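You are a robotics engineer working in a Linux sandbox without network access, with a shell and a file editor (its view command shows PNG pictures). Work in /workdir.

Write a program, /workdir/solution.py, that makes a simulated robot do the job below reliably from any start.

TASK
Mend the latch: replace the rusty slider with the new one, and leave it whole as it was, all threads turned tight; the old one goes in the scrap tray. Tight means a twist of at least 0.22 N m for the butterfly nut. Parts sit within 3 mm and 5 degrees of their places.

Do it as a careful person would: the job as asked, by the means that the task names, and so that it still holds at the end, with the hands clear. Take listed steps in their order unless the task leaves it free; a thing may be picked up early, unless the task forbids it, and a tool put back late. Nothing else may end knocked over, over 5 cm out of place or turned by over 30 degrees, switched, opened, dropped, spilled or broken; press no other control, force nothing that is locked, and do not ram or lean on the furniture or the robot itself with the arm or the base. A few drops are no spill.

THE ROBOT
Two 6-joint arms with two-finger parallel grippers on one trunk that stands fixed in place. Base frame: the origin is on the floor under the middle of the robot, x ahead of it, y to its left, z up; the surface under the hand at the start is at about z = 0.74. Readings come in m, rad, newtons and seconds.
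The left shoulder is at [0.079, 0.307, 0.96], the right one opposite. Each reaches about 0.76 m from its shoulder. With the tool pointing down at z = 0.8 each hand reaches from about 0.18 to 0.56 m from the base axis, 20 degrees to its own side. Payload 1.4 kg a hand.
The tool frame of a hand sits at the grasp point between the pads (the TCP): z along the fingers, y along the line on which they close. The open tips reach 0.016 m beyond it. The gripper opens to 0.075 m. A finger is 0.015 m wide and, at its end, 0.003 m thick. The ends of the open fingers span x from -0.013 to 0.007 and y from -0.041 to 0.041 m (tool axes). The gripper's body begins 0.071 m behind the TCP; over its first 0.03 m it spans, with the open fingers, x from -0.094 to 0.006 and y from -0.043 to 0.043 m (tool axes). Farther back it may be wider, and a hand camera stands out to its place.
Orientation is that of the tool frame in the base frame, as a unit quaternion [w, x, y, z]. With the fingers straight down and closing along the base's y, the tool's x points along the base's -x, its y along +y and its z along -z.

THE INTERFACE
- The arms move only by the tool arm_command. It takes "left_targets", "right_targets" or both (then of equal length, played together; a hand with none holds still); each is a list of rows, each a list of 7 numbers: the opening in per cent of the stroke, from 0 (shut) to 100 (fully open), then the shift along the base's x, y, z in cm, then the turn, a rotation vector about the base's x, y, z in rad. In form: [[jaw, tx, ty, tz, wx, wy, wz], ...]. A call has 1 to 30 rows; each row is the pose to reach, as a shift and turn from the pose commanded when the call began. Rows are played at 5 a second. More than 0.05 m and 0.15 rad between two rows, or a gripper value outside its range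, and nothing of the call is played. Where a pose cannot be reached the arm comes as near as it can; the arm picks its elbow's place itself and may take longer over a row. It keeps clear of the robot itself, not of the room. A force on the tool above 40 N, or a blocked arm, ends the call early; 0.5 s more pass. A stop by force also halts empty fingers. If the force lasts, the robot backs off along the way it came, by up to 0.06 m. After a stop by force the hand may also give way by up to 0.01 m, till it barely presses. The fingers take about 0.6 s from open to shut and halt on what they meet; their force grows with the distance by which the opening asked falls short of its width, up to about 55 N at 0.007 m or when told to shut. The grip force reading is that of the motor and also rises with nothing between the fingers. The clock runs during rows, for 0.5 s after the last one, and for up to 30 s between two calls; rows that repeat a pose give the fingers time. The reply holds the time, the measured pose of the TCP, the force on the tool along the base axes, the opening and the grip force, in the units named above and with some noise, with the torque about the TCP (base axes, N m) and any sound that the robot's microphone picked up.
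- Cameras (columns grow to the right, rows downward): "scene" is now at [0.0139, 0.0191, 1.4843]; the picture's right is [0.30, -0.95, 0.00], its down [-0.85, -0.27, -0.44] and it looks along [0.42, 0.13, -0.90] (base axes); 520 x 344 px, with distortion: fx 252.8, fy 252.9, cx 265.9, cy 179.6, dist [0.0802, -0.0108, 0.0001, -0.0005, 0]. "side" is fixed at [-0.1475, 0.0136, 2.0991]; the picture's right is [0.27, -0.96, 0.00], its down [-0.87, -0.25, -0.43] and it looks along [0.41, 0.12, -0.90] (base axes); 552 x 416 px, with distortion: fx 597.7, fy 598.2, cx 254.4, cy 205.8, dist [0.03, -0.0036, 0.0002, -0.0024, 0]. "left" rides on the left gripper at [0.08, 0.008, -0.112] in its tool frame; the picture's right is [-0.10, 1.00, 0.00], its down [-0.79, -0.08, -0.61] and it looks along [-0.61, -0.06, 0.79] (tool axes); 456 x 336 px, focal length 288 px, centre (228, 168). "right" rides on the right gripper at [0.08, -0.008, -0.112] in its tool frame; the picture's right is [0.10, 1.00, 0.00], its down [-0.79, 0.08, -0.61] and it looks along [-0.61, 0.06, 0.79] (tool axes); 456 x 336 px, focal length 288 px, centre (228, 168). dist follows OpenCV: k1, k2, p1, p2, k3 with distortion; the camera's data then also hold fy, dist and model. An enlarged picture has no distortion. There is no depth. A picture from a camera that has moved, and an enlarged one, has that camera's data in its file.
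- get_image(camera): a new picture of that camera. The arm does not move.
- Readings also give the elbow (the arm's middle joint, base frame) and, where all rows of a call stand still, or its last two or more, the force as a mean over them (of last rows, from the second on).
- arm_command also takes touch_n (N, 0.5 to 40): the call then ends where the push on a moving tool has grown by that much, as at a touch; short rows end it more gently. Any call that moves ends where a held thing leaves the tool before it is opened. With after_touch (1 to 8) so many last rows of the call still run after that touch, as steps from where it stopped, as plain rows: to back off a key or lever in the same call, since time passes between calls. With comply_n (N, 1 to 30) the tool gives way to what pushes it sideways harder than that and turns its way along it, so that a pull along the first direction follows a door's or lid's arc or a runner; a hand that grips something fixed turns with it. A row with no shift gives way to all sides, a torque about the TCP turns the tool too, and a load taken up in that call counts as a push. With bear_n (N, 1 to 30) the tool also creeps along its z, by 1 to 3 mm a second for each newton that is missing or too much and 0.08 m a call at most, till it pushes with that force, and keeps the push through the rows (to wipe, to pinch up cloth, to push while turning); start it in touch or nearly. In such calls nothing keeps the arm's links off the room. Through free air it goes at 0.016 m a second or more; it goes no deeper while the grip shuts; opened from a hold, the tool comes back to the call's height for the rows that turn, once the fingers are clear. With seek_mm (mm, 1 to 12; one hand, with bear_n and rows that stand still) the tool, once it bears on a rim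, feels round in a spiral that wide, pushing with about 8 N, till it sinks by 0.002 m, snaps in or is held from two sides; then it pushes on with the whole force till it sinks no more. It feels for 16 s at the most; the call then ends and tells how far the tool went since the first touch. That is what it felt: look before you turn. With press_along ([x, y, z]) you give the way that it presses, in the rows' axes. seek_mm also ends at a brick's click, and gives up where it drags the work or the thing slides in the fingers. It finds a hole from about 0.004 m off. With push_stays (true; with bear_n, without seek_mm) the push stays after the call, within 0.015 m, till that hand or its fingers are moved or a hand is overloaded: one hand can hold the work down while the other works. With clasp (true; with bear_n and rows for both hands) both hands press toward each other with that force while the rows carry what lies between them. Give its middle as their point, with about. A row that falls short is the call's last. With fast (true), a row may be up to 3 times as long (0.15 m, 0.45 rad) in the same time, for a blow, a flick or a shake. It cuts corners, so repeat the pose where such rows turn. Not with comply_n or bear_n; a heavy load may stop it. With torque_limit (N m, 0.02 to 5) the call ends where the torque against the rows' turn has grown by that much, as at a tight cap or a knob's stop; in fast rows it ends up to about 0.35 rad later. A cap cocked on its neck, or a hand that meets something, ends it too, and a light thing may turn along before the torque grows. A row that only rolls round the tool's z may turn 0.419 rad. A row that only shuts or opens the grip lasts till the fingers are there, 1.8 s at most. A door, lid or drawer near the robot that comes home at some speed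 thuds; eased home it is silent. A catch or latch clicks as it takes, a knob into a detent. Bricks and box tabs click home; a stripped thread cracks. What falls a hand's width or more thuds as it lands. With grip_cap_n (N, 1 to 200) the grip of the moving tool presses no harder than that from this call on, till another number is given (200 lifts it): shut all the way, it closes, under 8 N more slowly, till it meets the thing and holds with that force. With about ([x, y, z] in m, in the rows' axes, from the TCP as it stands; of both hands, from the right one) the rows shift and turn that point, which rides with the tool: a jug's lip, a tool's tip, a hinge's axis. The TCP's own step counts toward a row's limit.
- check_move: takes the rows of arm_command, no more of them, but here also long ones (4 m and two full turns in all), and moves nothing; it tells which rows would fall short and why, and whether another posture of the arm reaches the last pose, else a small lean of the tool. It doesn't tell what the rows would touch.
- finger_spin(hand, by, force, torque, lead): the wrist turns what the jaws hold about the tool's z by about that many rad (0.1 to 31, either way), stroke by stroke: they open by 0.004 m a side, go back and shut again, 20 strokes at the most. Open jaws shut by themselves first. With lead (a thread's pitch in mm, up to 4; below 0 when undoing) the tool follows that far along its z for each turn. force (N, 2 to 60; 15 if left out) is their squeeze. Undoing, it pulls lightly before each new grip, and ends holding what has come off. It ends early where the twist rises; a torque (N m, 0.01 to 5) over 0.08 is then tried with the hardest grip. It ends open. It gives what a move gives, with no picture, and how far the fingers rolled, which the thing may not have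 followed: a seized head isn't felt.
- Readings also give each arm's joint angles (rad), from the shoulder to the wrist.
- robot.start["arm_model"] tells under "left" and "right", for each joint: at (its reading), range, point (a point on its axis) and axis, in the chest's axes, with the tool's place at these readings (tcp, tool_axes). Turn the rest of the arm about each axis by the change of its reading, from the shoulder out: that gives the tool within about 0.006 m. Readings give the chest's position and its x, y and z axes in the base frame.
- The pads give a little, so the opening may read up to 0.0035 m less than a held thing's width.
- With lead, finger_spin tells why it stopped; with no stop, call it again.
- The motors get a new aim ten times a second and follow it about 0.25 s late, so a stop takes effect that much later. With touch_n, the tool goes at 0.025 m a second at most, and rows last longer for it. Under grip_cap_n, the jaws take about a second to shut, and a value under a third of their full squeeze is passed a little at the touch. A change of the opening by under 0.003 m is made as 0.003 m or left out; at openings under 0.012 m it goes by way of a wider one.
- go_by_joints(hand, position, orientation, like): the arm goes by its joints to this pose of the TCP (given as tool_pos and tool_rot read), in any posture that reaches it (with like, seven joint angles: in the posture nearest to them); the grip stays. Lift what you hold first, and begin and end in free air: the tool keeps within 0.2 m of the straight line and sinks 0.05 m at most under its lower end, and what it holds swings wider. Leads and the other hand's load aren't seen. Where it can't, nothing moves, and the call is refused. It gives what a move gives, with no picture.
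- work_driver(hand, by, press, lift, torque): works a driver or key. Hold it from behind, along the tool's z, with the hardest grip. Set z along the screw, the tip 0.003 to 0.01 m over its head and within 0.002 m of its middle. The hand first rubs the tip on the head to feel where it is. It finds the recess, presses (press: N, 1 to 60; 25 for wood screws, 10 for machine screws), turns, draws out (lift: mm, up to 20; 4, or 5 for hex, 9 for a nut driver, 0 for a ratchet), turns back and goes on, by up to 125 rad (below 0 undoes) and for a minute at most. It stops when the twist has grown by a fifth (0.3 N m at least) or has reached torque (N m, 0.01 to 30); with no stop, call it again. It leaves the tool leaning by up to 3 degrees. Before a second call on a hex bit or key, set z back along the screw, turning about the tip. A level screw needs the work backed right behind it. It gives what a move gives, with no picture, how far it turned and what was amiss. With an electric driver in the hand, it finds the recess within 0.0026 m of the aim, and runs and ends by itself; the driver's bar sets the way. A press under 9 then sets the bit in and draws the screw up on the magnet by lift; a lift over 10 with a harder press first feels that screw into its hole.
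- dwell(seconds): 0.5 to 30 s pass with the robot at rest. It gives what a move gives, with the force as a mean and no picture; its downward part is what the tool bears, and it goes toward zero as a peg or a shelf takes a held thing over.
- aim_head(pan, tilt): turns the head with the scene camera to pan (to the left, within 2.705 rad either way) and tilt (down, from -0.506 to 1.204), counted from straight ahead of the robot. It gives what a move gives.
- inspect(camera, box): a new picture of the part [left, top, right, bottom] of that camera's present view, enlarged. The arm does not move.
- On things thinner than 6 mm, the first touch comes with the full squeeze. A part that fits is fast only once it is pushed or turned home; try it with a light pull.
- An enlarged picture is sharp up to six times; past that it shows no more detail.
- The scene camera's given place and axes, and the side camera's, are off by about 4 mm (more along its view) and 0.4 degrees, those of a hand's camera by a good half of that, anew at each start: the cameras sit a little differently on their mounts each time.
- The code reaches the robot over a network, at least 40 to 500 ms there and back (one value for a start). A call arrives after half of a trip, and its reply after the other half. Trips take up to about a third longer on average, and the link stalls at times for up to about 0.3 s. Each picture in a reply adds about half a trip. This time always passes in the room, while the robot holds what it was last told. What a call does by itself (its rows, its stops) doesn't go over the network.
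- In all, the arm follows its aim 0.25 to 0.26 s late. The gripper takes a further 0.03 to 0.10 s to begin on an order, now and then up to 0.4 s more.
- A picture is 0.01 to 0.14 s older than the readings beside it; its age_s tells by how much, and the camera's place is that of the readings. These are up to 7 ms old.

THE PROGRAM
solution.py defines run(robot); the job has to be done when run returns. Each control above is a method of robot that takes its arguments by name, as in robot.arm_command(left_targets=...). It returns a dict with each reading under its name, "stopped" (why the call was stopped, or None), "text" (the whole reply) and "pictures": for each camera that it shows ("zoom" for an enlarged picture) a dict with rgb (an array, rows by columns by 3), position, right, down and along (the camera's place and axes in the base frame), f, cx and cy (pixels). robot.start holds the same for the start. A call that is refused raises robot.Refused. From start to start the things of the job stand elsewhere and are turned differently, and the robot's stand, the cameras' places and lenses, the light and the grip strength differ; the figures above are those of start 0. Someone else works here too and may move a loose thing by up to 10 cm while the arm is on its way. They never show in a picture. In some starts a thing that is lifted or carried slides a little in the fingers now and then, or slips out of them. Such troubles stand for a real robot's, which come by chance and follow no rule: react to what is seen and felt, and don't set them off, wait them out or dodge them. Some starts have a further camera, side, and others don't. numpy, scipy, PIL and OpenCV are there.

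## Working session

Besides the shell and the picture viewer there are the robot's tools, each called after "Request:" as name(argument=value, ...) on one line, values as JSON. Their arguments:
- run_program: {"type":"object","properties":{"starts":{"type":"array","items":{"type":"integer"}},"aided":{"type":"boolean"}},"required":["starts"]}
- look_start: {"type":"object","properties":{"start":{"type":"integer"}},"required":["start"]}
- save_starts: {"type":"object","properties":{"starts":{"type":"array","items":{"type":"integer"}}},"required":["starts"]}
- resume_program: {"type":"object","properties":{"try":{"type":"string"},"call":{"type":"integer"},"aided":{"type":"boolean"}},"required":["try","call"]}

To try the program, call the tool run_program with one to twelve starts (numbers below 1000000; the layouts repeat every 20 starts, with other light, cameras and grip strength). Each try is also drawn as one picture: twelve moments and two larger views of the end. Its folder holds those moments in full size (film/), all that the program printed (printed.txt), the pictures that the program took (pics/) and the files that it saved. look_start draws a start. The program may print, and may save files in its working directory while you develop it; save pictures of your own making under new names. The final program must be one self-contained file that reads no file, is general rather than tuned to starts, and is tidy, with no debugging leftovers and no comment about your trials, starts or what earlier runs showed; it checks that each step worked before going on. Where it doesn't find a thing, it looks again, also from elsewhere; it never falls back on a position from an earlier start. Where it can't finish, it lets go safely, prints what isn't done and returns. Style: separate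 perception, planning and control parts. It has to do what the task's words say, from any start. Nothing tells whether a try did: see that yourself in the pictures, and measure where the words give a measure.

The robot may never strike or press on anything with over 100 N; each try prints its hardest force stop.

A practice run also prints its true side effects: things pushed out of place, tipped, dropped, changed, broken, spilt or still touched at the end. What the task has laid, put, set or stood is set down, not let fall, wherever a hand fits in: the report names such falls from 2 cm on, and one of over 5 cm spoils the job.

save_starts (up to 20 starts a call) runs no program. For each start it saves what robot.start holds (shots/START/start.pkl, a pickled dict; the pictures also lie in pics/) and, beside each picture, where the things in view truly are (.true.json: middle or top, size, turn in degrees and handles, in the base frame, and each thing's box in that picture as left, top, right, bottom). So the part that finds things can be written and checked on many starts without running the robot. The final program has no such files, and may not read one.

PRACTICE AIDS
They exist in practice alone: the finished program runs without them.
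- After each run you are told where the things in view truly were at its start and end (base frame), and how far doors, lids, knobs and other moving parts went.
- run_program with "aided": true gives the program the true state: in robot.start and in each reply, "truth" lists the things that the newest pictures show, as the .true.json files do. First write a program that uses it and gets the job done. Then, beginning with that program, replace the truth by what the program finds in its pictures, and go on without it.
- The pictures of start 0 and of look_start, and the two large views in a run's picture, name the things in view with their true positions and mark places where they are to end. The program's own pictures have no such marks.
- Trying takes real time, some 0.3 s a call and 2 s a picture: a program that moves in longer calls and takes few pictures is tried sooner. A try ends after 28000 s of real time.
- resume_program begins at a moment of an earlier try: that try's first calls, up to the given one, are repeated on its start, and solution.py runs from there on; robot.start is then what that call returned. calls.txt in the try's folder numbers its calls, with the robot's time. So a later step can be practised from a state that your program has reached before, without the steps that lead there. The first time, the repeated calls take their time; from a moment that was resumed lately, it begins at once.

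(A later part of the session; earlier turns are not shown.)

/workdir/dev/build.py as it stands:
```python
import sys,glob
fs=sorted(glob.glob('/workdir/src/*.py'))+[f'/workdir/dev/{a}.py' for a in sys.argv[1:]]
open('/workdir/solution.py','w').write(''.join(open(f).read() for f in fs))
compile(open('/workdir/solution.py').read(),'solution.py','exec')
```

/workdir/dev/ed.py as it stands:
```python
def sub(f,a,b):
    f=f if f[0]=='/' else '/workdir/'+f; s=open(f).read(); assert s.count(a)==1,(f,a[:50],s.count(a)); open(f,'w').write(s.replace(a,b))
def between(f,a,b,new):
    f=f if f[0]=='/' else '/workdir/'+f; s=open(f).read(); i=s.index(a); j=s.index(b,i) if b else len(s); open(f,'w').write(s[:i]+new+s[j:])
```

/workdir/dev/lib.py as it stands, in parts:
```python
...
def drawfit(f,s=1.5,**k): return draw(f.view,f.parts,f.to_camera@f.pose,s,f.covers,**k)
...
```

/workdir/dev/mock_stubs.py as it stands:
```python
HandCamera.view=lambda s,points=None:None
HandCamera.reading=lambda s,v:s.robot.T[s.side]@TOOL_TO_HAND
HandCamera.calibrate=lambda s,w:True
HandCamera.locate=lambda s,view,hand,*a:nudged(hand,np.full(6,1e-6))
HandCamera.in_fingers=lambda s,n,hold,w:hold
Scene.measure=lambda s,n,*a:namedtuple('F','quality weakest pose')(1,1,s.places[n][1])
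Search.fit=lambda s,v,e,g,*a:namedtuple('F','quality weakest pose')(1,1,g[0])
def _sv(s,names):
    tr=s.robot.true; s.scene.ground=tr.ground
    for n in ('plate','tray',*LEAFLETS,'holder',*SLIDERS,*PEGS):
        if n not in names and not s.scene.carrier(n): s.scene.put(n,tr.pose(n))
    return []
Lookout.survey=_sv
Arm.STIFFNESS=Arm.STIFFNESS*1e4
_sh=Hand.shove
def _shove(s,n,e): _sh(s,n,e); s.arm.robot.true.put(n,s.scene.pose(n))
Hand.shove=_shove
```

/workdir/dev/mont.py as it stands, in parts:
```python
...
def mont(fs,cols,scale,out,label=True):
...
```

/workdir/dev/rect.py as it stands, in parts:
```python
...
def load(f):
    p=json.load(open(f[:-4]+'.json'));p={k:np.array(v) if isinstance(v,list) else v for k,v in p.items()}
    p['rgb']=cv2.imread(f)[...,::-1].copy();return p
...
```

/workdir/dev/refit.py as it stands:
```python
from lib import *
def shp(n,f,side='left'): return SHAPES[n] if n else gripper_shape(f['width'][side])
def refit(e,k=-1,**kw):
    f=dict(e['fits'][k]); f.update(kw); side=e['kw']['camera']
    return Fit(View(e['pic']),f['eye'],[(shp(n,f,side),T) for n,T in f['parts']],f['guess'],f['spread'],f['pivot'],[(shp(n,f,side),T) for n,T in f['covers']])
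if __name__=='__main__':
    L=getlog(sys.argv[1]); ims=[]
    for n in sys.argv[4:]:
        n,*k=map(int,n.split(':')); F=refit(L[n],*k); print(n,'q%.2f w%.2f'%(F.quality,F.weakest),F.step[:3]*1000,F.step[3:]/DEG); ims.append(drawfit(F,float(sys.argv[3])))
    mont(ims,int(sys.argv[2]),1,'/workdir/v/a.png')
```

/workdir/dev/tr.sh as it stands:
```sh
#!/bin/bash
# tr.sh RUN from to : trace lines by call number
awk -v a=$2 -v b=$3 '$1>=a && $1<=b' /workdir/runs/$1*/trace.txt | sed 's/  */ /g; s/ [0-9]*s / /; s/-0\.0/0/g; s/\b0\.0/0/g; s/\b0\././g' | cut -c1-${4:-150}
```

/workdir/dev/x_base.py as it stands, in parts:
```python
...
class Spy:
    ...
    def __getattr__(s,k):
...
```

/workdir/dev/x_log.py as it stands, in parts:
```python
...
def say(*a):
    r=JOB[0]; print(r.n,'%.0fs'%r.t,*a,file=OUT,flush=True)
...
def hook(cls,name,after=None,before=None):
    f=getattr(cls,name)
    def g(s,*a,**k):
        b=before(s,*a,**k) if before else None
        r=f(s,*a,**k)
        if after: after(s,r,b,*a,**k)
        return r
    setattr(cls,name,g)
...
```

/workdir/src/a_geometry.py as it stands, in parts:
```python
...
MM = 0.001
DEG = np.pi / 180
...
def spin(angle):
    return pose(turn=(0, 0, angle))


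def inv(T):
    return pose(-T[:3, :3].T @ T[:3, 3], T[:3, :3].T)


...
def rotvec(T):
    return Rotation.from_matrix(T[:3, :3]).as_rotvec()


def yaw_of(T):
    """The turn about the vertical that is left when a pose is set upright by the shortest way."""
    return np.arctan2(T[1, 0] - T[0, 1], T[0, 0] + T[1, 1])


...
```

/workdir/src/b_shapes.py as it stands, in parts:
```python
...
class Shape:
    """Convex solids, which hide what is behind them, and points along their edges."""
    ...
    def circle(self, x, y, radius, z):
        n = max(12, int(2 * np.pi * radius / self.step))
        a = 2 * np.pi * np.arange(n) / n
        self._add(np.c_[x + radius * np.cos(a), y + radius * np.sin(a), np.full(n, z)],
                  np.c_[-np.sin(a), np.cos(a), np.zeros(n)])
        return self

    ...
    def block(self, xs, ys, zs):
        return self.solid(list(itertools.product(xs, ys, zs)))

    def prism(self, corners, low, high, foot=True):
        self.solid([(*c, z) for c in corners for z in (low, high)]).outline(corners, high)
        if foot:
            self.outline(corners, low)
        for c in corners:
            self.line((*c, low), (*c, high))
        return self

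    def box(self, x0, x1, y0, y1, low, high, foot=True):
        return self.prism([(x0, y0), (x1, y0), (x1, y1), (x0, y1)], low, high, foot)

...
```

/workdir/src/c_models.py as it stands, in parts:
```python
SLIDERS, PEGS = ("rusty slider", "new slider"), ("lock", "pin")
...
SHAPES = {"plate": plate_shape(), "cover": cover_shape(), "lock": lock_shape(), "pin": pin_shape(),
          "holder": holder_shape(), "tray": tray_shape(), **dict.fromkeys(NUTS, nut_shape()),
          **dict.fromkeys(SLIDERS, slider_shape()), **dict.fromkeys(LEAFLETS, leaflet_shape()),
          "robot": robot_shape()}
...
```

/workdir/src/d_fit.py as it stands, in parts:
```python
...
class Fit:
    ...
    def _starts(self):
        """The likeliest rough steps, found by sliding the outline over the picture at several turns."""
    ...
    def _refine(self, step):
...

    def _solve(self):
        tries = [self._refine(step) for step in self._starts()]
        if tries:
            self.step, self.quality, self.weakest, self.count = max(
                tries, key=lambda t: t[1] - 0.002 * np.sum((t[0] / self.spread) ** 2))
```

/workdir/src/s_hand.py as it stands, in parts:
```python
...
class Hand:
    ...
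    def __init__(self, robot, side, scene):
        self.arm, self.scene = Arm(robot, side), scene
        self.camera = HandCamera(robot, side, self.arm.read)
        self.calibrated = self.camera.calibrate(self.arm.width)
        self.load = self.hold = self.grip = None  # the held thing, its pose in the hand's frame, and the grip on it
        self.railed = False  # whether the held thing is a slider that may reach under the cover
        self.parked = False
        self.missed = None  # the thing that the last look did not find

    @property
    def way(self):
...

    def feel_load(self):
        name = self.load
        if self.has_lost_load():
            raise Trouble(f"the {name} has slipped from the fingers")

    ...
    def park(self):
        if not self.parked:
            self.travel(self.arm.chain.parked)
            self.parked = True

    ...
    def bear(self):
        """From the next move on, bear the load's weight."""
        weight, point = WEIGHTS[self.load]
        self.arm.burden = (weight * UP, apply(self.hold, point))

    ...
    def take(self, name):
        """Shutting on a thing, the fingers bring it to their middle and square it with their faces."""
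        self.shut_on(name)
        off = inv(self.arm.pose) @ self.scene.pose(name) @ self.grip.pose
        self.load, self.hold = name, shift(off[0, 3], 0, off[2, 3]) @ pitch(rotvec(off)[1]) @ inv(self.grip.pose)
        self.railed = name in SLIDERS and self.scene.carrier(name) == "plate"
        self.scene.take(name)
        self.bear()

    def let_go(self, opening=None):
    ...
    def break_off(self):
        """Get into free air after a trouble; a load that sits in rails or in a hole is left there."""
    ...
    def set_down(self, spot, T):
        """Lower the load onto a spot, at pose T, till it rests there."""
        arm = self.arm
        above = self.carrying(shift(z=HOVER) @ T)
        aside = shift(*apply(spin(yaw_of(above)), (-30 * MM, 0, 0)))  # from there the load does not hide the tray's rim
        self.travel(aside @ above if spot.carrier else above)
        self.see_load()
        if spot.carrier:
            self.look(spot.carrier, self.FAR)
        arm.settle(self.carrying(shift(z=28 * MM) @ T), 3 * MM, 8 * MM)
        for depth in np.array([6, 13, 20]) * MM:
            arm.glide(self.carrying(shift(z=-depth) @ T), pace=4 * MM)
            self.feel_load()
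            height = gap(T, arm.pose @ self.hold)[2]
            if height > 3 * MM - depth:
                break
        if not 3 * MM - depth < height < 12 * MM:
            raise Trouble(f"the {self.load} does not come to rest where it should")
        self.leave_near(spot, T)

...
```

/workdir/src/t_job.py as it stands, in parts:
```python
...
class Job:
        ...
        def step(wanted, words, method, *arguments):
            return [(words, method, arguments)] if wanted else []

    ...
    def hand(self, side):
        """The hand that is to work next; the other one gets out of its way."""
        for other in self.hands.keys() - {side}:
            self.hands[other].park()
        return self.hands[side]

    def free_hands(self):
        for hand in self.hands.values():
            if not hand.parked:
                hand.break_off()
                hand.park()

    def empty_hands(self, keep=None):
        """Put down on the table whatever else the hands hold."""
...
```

```bash
cat /tmp/bash_jobs.1000/706221839a12/stdout | cut -c1-190 | sed 's/  */ /g'
```

```text
025_start63 201 in_fingers pin 0.79->0.81 [-0.1 0. 0.1] [-0. -0.4 -0. ] [-0.1 0. 0.1] [-0. -0.4 -0. ]
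025_start64 64 in_fingers pin 0.65->0.68 [-1. 0.2 0.3] [-0.2 -1.1 -0. ] [-1.1 0.2 0.3] [-0.2 -1.3 -0. ]
025_start65 25 locate holder 0.41->0.69 [-0. 1.9 1.5] [ 0.1 -0.1 -0. ] [ 2.1 -1.3 -9.2] [ 0.2 0.3 -0.2]
025_start65 30 in_fingers holder 0.39->0.59 [-0.2 -1.5 -2.5] [ 0.5 -0. -0.4] [ 1.4 0. -10.4] [ 0.4 0.9 -0.3]
025_start69 63 in_fingers pin 0.49->0.53 [ 0.4 -0. -1.1] [-0.1 1.1 0. ] [ 0.6 -0.1 -1.5] [0.1 1.1 0. ]
025_start69 86 locate tray 0.62->0.67 [-2. -6.2 4.1] [ 0.9 -1. 0.2] [-2. -5.8 4.3] [ 0.5 -0.9 0.1]
025_start69 139 in_fingers pin 0.45->0.52 [0.8 0.1 0.3] [-0. -0.2 -0. ] [ 0.9 -0. -0.2] [ 0.1 -0.3 0. ]
025_start72 173 in_fingers pin 0.49->0.54 [-0.5 -0. 0.5] [ 0.1 -0.8 0. ] [-0.6 0. 0.6] [-0. -1.2 -0. ]
027_start86 105 locate rusty slider 0.36->0.40 [ -0.1 -27.7 -9.8] [-0.6 -0.2 -0.3] [ -0.4 -37.7 -9. ] [-0.3 -0.2 -0.2]
027_start87 165 locate plate 0.47->0.49 [-0.5 -1.1 0.3] [0.3 0.1 0.3] [-0.4 -1.8 1.6] [0.2 0.5 0.1]
027_start90 141 locate rusty slider 0.59->0.63 [-10.4 10.9 0.1] [ 1.4 2.4 -0.3] [-10.2 10.4 1.3] [ 2.3 2.5 -0.6]
027_start91 118 locate plate 0.49->0.52 [-1.6 0.8 1.1] [-0. -0.1 0.3] [-1.6 0.5 0.7] [-0.1 -0.2 0.4]
027_start94 106 locate tray 0.44->0.55 [-5.9 -7.9 -9.4] [ 1.3 0.5 -0. ] [-7.9 -8.4 1. ] [ 0.7 -1.5 -0.1]
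027_start98 148 locate rusty slider 0.55->0.58 [-11.5 -4. -1.3] [-0.3 0.1 1.2] [-11.7 -3.5 -0.9] [-1.2 -0.6 0.7]
027_start99 92 locate plate 0.44->0.46 [-0.5 3. 0.3] [0.8 0.4 0.1] [-0. 2.4 1.6] [ 0.4 1. -0.3]
027_start99 208 in_fingers pin 0.71->0.75 [-1.9 -0. -0.3] [ 0. -1.2 0. ] [-1.9 -0. -0.3] [ 0. -1.2 0. ]
1197 405.5162260532379 1138.2825644016266
```

```bash
cd /workdir/dev; cat > t.py <<'E'
from refit import *
out=pickle.load(open('/tmp/looks.pkl','rb'))
for e in out:
    if (e['run'][-2:],e['n']) in (('65',25),('65',30),('94',106)):
        F=refit(e); print(e['name'],[[round(F._refine(F.step+s*k*F.spread*np.eye(6)[i])[1],2) for i in range(3) for s in(-1,1)] for k in (1.3,2)])
def new():
    s = Shape().prism([(-105, -15), (98, -15), (105, -9), (105, 9), (98, 15), (-105, 15)], 0, 6).box(-86,-41,-5,5,0,6)
    s.solids,s.corners=[],[]
    s.block((-105,-86),(-15,15),(0,6)).block((-41,103),(-15,15),(0,6)).block((-105,98),(5,15),(0,6)).block((-105,98),(-5,-15),(0,6))
    return s.box(-105, -99, -15, 15, 6, 34).circle(20, 0, 9.5, 6)
old=SHAPES['new slider']; N=new(); R={}
for e in out:
    if e['who']=='in_fingers' and e['name'] in SLIDERS and e['run'][:3]=='027':
        r=[]
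        for s in(old,N):
            SHAPES[e['name']]=s; F=refit(e); r+=[F.quality*100,F.step[0]*1000,F.step[2]*1000,F.step[4]/DEG]
        print(e['run'][-2:],e['n'],e['name'][:3],'%.0f'%(rotvec(inv(e['fits'][0]['guess'])@spin(-yaw_of(inv(e['fits'][0]['guess']))))[0]/DEG),np.array(r))
E
python3 t.py | sed 's/  */ /g'
```

```text
holder [[0.26, 0.41, 0.69, 0.41, 0.41, 0.41], [0.27, 0.25, 0.4, 0.42, 0.69, 0.41]]
holder [[0.59, 0.35, 0.39, 0.59, 0.59, 0.39], [0.39, 0.2, 0.39, 0.59, 0.59, 0.39]]
tray [[0.49, 0.39, 0.45, 0.39, 0.35, 0.55], [0.42, 0.39, 0.38, 0.36, 0.4, 0.55]]
80 92 rus -0 [71.1 1. 0. -0.6 72. 1. 0.1 -0.8]
80 110 rus 0 [58.8 1. 0.2 -1.2 59.6 1. 0.3 -1.3]
80 125 rus -0 [61.3 3.5 0.2 0.7 61.9 3.6 0.2 0.3]
80 143 rus 0 [64.7 0.7 0. 1.4 61.3 0.7 0. 1.3]
80 146 rus 1 [62.5 -0.1 0.4 -0.4 60. -0.1 0.4 -0.5]
82 102 rus 0 [71.4 2.4 0.3 0. 72.2 2.4 0.2 -0.4]
82 119 rus -0 [69. -0.3 0.2 -1.5 68.4 -0.4 0.3 -1.7]
82 138 rus 40 [71. 1.2 0.3 0.2 70.6 1.2 0.2 0.1]
82 141 rus 40 [63.6 0.1 -0.3 0. 63.4 0.2 -0.3 0. ]
84 100 rus 30 [73.9 2.5 0.1 0.2 72.9 2.4 0.1 0.3]
84 117 rus 0 [63.1 0.3 -0.9 -0.7 60.9 0.3 -0.8 -0.7]
84 131 rus 10 [64.9 0.9 0.2 1.2 63.1 1. 0.2 0.8]
84 134 rus 11 [60.5 -0. 0.4 -0.6 59.8 0. 0.4 -0.9]
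86 95 rus 10 [67.3 0.8 -1. 0.4 65.1 0.9 -1. -0. ]
86 136 rus 20 [61.9 0.1 -0.4 -2.2 61.8 0.2 -0.4 -2.5]
86 151 rus 0 [56.8 0.1 -0.8 0.6 58.2 0.2 -0.8 0.3]
86 169 rus 10 [61.6 1.4 0.2 1.1 59. 1.4 0.3 0.8]
86 172 rus 11 [57.1 -0.3 0.6 -1. 56.9 -0.2 0.2 -1.7]
87 92 rus 40 [70.8 2.3 0.3 1.4 70.4 2.3 0.3 1.4]
87 143 rus 0 [74.8 -0.7 0.2 0.2 69.4 -0.8 0.2 0.2]
87 161 rus 0 [50.8 -0.4 -1.2 -1.6 51.4 -0.4 -1.2 -1.8]
87 164 rus -1 [66.2 0.2 -0.1 0.3 63.3 0.2 -0. 0.2]
88 92 rus 0 [69.8 2.9 -1.2 0.1 70.6 2.8 -1.1 -0.3]
88 109 rus 10 [64.2 0.2 0.3 -2.3 64.9 0.2 0.4 -2.4]
88 124 rus 0 [65.8 0.3 -0.6 -0.3 64.1 0.3 -0.5 -0.5]
88 141 rus 0 [60.3 0.1 -0.6 -1. 59.1 0.1 -0.5 -1.1]
88 144 rus -1 [67.5 -0.1 -0. -0.3 66.9 -0.1 -0. -0.4]
90 112 rus 10 [68.8 3.4 0.8 -0.9 67.9 3.4 0.8 -1.2]
90 131 rus 0 [75.7 0.2 0.5 0.4 68.6 0.4 0.4 0.7]
90 149 rus 0 [61. 1.3 1.9 1.1 56.8 1.3 1.9 1. ]
90 152 rus 1 [54.7 -0.4 0.8 -0.2 52.5 -0.5 0.8 -0.5]
91 98 rus 30 [70.7 1.8 0. -0.2 69.7 1.6 0.4 0.3]
91 114 rus 10 [61.1 -0.4 -0.8 -0.9 61.1 -0.3 -0.8 -1.3]
91 117 rus 9 [65.4 0.1 -0.2 -1. 65.4 0. -0.1 -1.2]
93 105 rus 40 [73. 3.1 0.1 1.3 72.7 3.1 0.2 1.3]
93 120 rus 0 [74.1 1. -1.5 1.3 73.7 1.1 -1.5 1. ]
93 136 rus 0 [56.2 0.6 0.6 0.6 55.1 0.6 0.6 0.3]
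93 139 rus 1 [59.2 -0.4 0.5 -0.7 57.9 -0.4 0.6 -0.9]
94 105 rus -10 [50.9 -0.2 -1.3 -1.2 52. -0.1 -1.2 -1.1]
94 134 rus -11 [49.7 -1.3 -0.5 -3.1 50.3 -1.3 -0.4 -3.4]
94 164 rus -14 [51.3 0.8 0.3 -0.2 51.4 0.7 0.2 -0.2]
94 194 rus -15 [49.3 -0.6 -0. -1.6 50. -0.7 -0. -1.6]
94 222 rus -16 [56.1 -0.9 -0.2 -3.3 55.3 -0.9 -0.2 -3.2]
94 250 rus -20 [58.9 -0.7 -0.2 -2.7 57.3 -0.6 -0.3 -2.5]
94 261 rus -22 [54.8 0.3 -0.7 -1.2 53.5 0.4 -0.7 -0.7]
94 272 rus -23 [62.9 -0.2 -0.1 -1.1 61.3 -0.1 -0.2 -0.5]
98 103 rus -0 [73.2 1.3 -0.9 0.4 73.4 1.3 -0.9 0.2]
98 121 rus -0 [69.8 0.5 1.1 -0.4 70.2 0.5 1. -0.7]
98 138 rus -0 [64.6 -0.9 -1.5 -0.8 64.5 -0.9 -1.5 -1.2]
98 157 rus 0 [63.8 -0.8 -1. 0.4 63.1 -0.8 -1. 0.3]
98 160 rus 1 [69.4 0.1 0.1 -0.1 68.6 0.1 0. -0.2]
99 96 rus -0 [65.1 1.2 -0.9 -0. 65. 1.2 -0.9 -0.1]
99 113 rus 10 [70.2 0.3 0.8 -0.6 70.5 0.3 0.7 -0.9]
99 131 rus 0 [55.3 0.6 -0.6 0.3 50.7 0.6 -0.7 0.3]
99 147 rus 0 [59.2 -1.1 -1.9 -2.1 58. -1.1 -1.9 -2.1]
99 150 rus -2 [66.9 -0.2 0. -0.6 65.4 -0.2 -0. -0.6]
99 165 rus -3 [64.1 0.2 0.3 -0.9 62.3 0.2 0.2 -0.9]
```

```bash
cd /workdir/dev; cat > t.py <<'E'
from refit import *
out=pickle.load(open('/tmp/looks.pkl','rb')); ims=[]
def new():
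    s = Shape().prism([(-105, -15), (98, -15), (105, -9), (105, 9), (98, 15), (-105, 15)], 0, 6).box(-86,-41,-5,5,0,6)
    s.solids,s.corners=[],[]
    s.block((-105,-86),(-15,15),(0,6)).block((-41,103),(-15,15),(0,6)).block((-105,98),(5,15),(0,6)).block((-105,98),(-5,-15),(0,6))
    return s.box(-105, -99, -15, 15, 6, 34).circle(20, 0, 9.5, 6)
SHAPES['rusty slider']=new()
for e in out:
    if e['who']=='in_fingers' and e['run']=='027_start94' and e['n'] in(105,):
        for d in (1,8):
            F=refit(e,spread=[2*MM*d,.7*MM,2*MM*d,DEG,2.5*DEG*d,DEG]); print(F.quality,F.step[:3]*1000,F.step[3:]/DEG); ims.append(drawfit(F,3.5,gamma=.6)[350:800,:900])
mont(ims,2,1,'/workdir/v/a.png')
E
python3 t.py | sed 's/  */ /g'; ./tr.sh 027_start94 78 108 130
```

```text
0.520418500528828 [-0.1 0.2 -1.2] [ 0.6 -1.1 0.2]
0.648472128415947 [-3. 0.2 -6.3] [ -0. -16.3 -0.1]
78 settle z68 off [0 .3 .6][0 .1 -.1] F [2 1 -0] w14.5
79 fit in_fingers pin q0.58 w0.46 n61 [.5 -.1 -1.1][0 0 0]
80 fit locate holder q0.53 w0.39 n197 [1.6 -.9 -.1][0 .1 -.3]
81 settle z68 off [-.9 .2 -.5][-.2 .3 .1] F [1 0 -1] w14.5
82 pass_rim z56 off [-.6 -.2 -.8][-.1 .1 0] F [1 -0 0] w14.5
83 sink z43 off [0 1.4 2.7][.3 0 0] F [-1 -0 2] w14.5
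87 fit locate holder q0.46 w0.36 n320 [-1.5 -1.8 3.2][-.1 -.2 -.2]
87 fit measure pin q0.47 w0.45 n39 [-.1 .2 -.7][0 0 0]
87 MOVED []
87 MOVE rusty slider left w6/90/10 tray [-5 1 4] 172
88 travel left [338 392 820] off [-2.2 -.8 -1.6][-.6 .7 .2] trim [.9 -.2 .2][0 -.1 0]
89 fit locate plate q0.62 w0.60 n1656 [3.2 2.5 -1.5][.3 .5 0]
90 settle z56 off [-1.8 -.8 -.9][-.2 .5 0] F [2 -0 -0] w26.4
91 fit locate plate q0.58 w0.55 n1288 [-.2 .1 -.1][0 0 .2]
91 fit measure rusty slider q0.64 w0.52 n226 [0 0 0][0 0 .1]
92 centre_on z32 off [1.2 .2 -.5][0 -.1 -.2] F [1 0 0] w26.4
93 shove z32 off [-1.4 -1.8 -1.5][-.4 .3 0] F [-1 -1 -0] w26.4
94 shove z32 off [-1.7 -1.4 -1.2][-.3 .2 .1] F [0 -1 -0] w26.4
95 shove z32 off [-2.7 -2.2 -.5][-.4 .3 .1] F [-0 -2 0] w26.4
96 shove z32 off [-2.5 -1.8 -.1][-.4 .2 .2] F [1 -1 1] w26.4
97 shove z32 off [-1.5 -1.2 -1.5][-.4 .4 .2] F [-1 -0 1] w26.4
98 centre_on z32 off [.5 .5 .5][0 -.1 .1] F [0 -0 0] w26.4
100 slide z31 off [-8.2 -8.5 4.3][-2.6 1.3 -.4] F [-1 -1 1] w6.6
101 fit locate plate q0.51 w0.48 n471 [.6 2.6 0][.7 .7 .4]
104 travel left [260 -104 807] off [2.0 -2.1 9.6][-.9 -.8 -.2] trim [1.5 .1 .5][.1 -.3 0]
105 fit in_fingers rusty slider q0.51 w0.51 n322 [-.2 .2 -1.3][.6 -1.2 .2]
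106 fit locate tray q0.58 w0.53 n383 [-5.1 -9.5 -11.4][.7 2.5 .1]
107 settle z48 off [4.4 -2.7 2.2][-.8 -.9 0] F [0 0 -3] w6.6
108 settle z48 off [2.0 -3.9 2.7][-.6 -.8 -.1] F [0 1 -2] w6.6
```

View /workdir/v/a.png

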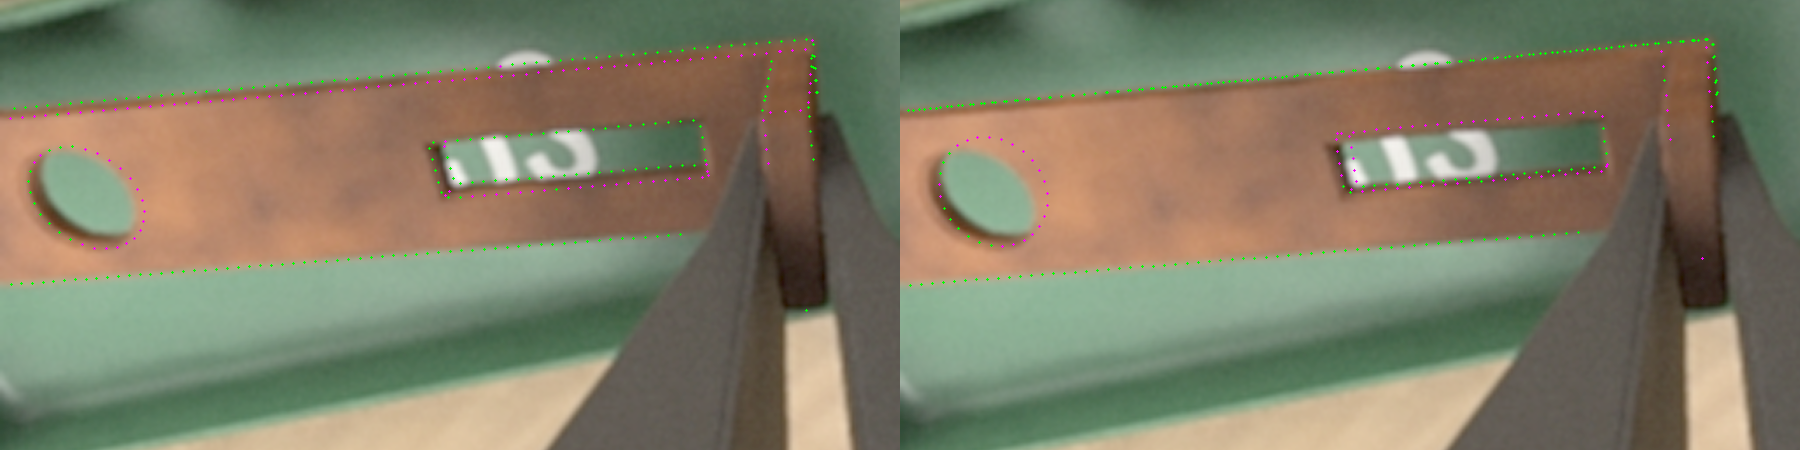

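```bash
cd /workdir/dev; python3 - <<'E'
from ed import *
between('src/d_fit.py','    def _solve(self):',None,'''    def _solve(self):
        def merit(attempt):
            return attempt[1] - 0.002 * np.sum((attempt[0] / self.spread) ** 2)
        attempts = [self._refine(step) for step in self._starts()]
        if attempts:
            step, quality, _, _ = max(attempts, key=merit)
            if quality < 0.55:  # an outline may have caught on like edges at another height
                attempts += [self._refine(step + (0, 0, way * self.spread[2], 0, 0, 0)) for way in (-2, 2)]
            self.step, self.quality, self.weakest, self.count = max(attempts, key=merit)
''')
sub('src/s_hand.py','''        self.missed = None  # the thing that the last look did not find
''','''        self.missed = None  # the thing that the last look did not find
        self.proven = self.arm.faults, self.hold  # as they were at the last good grip
''')
sub('src/s_hand.py','''        self.scene.take(name)
        self.bear()
''','''        self.proven = self.arm.faults, self.hold
        self.scene.take(name)
        self.bear()
''')
sub('src/s_hand.py','''    def feel_load(self):
''','''    def forget_looks(self):
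        """A look may have misled the hand, so go back to what was known at its last good grip."""
        (self.arm.faults, self.hold), self.arm.trim = self.proven, np.zeros(6)

    def feel_load(self):
''')
sub('src/t_job.py','''                hand.break_off()
                hand.park()
''','''                hand.break_off()
                hand.park()
                hand.forget_looks()
''')
sub('src/s_hand.py','''        if not 3 * MM - depth < height < 12 * MM:
''','''        if not 3 * MM - depth < height < (13 if spot.carrier else 30) * MM:
''')
E
cat mock.py | head -40
```

```text
"kinematic mock: exercises the control and planning code with perception stubbed"
from plan_t import *
class Refused(Exception): pass
class Mock:
    Refused=Refused
    def __init__(s,lay,events=None):
        s.start=st; s.true=mkscene(layout(lay)); s.n=0; s.t=0; s.held={}; s.events=events or (lambda s:None)
        s.T={k:pose(st[k+'_tool_pos'],Rotation.from_quat(np.roll(st[k+'_tool_rot'],-1)).as_matrix()) for k in('left','right')}; s.cmd=dict(s.T); s.w=dict(left=.075,right=.075); s.tw=0
    def arm_command(s,**k):
        (key,rows),=k.items(); side=key.split('_')[0]; R=np.array(rows); s.n+=1; s.t+=.2*len(R)+.8; text=''
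        d=np.diff(np.vstack([np.zeros(7),R]),axis=0)
        if len(R)>30 or np.linalg.norm(d[:,1:4],axis=1).max()>5 or max(norm(gap(pose(turn=a),pose(turn=b))[3:]) for a,b in zip(np.vstack([np.zeros(3),R[:,4:]]),R[:,4:]))>.15: print('REFUSED'); raise Refused('row')
        old=s.T[side]; s.cmd[side]=s.T[side]=nudged(s.cmd[side],np.r_[R[-1,1:4]/100,R[-1,4:]]); H=s.T[side]@TOOL_TO_HAND; jaw=R[-1,0]*.00075; tr=s.true
        if side in s.held:
            n,h=s.held[side]; low=apply(H@h,np.vstack(SHAPES[n].corners))[:,2].min()
            if low<TABLE: s.T[side]=shift(z=TABLE-low)@s.T[side]; H=s.T[side]@TOOL_TO_HAND
            if n in NUTS: s.tw-=gap(old,s.T[side])[5]
            if n in PEGS: text='heard: snap'
            if jaw>0: tr.put(n,H@h); del s.held[side]; s.tw=0
        if side not in s.held:
            if jaw==0 and s.w[side]>0:
                d,n,w=min((norm(gap(tr.pose(n)@g.pose,H)*[1,1,1,.02,.02,.02]),n,g.width) for n in (*SLIDERS,*PEGS,*NUTS,'holder') if tr.knows(n) for g in grips_for(n)+grips_for(n,True))
                if d<.008: s.held[side]=(n,inv(H)@tr.pose(n)); tr.take(n); jaw=w
            s.w[side]=jaw
        s.events(s)
        r=dict(text=text,stopped=None)
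        for k,T in s.T.items(): r.update({k+'_tool_pos':T[:3,3],k+'_tool_rot':np.roll(Rotation.from_matrix(T[:3,:3]).as_quat(),1),k+'_width':s.w[k],k+'_ft_force':np.zeros(3),k+'_ft_torque':[0,0,s.tw]})
        return r
exec(open('/workdir/dev/mock_stubs.py').read())
_mv=Job.move
def mv(s,n,side,g,sp): print(f"{n[:3]}:{side[0]}{gname(g)}>{sp.carrier or ''}",end=' ',flush=True); return _mv(s,n,side,g,sp)
Job.move=mv
if __name__=='__main__':
    for lay in sys.argv[1:]:
        m=Mock(int(lay)); print(lay,end=' '); t=time.time(); run(m); print('   ',m.n,'moves %.0fs'%m.t,'cpu %.0fs'%(time.time()-t))
```

```bash
cd /workdir/dev; cat > x_slip.py <<'E'

# experiment: the fingers open briefly during two of the lifts; the normal recovery runs
SL=dict(plan=None,lifts=Counter(),cur=None)
def _take(h,r,b,name):
    if SL['plan'] is None:
        SL['rng']=rng=np.random.default_rng(int(JOB[0].start['pictures']['scene']['rgb'].sum()))
        opts=[('lock',1),('lock',2),('pin',1),('pin',2),('rusty slider',1),('new slider',1),('new slider',2)]
        SL['plan']=[opts[i] for i in rng.permutation(7)[:2]]
    SL['lifts'][name]+=1; SL['cur']=None
    if (name,SL['lifts'][name]) in SL['plan']: SL['cur']=dict(h=h,z=h.arm.command[2,3],left=int(SL['rng'].integers(2,14)),open=0,name=name)
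hook(Hand,'take',_take)
def arm_command(s,**kw):
    c=SL['cur']; (key,rows),=kw.items()
    if c and key.startswith(c['h'].arm.side) and c['h'].load:
        for r in rows:
            up=c['h'].arm.command[2,3]+r[3]/100-c['z']
            if c['left']>0: c['left']-=(up>.02) if c['name'] in SLIDERS else (1 if sys._getframe(2).f_code.co_name=='follow' else .15*(up>.025))
            elif c['open']<3:
                if not c['open']: say('SLIP',c['name'],'up %.0f'%(up*1000)); print('SLIP',c['name'],SL['lifts'][c['name']],'up %.0f'%(up*1000),'call',s.n)
                c['open']+=1; r[0]=(c['h'].grip.width+.012)/.00075
    return Spy.__getattr__(s,'arm_command')(**kw)
Spy.arm_command=arm_command
E
python3 mock.py 13 5 && python3 build.py x_base x_log x_slip && cp -r ../src ../old/src_028
```

```text
13 hol:lw60/0/-20> loc:lw24/0/10>holder pin:lw15/0/0>holder rus:lw6/90/-40>tray new:lw6/-90/0> new:lw6/90/0>plate pin:lw15/0/0>plate loc:lw24/0/10>plate The latch is mended.
    179 moves 633s cpu 9s
5 hol:lw60/0/0> loc:lw24/0/0>holder pin:lw15/0/0>holder rus:lw6/90/0> rus:lw6/90/-40>tray new:lw6/90/10>plate pin:lw15/0/0>plate loc:lw24/0/0>plate hol:lw60/0/0> The latch is mended.
    187 moves 649s cpu 8s
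```

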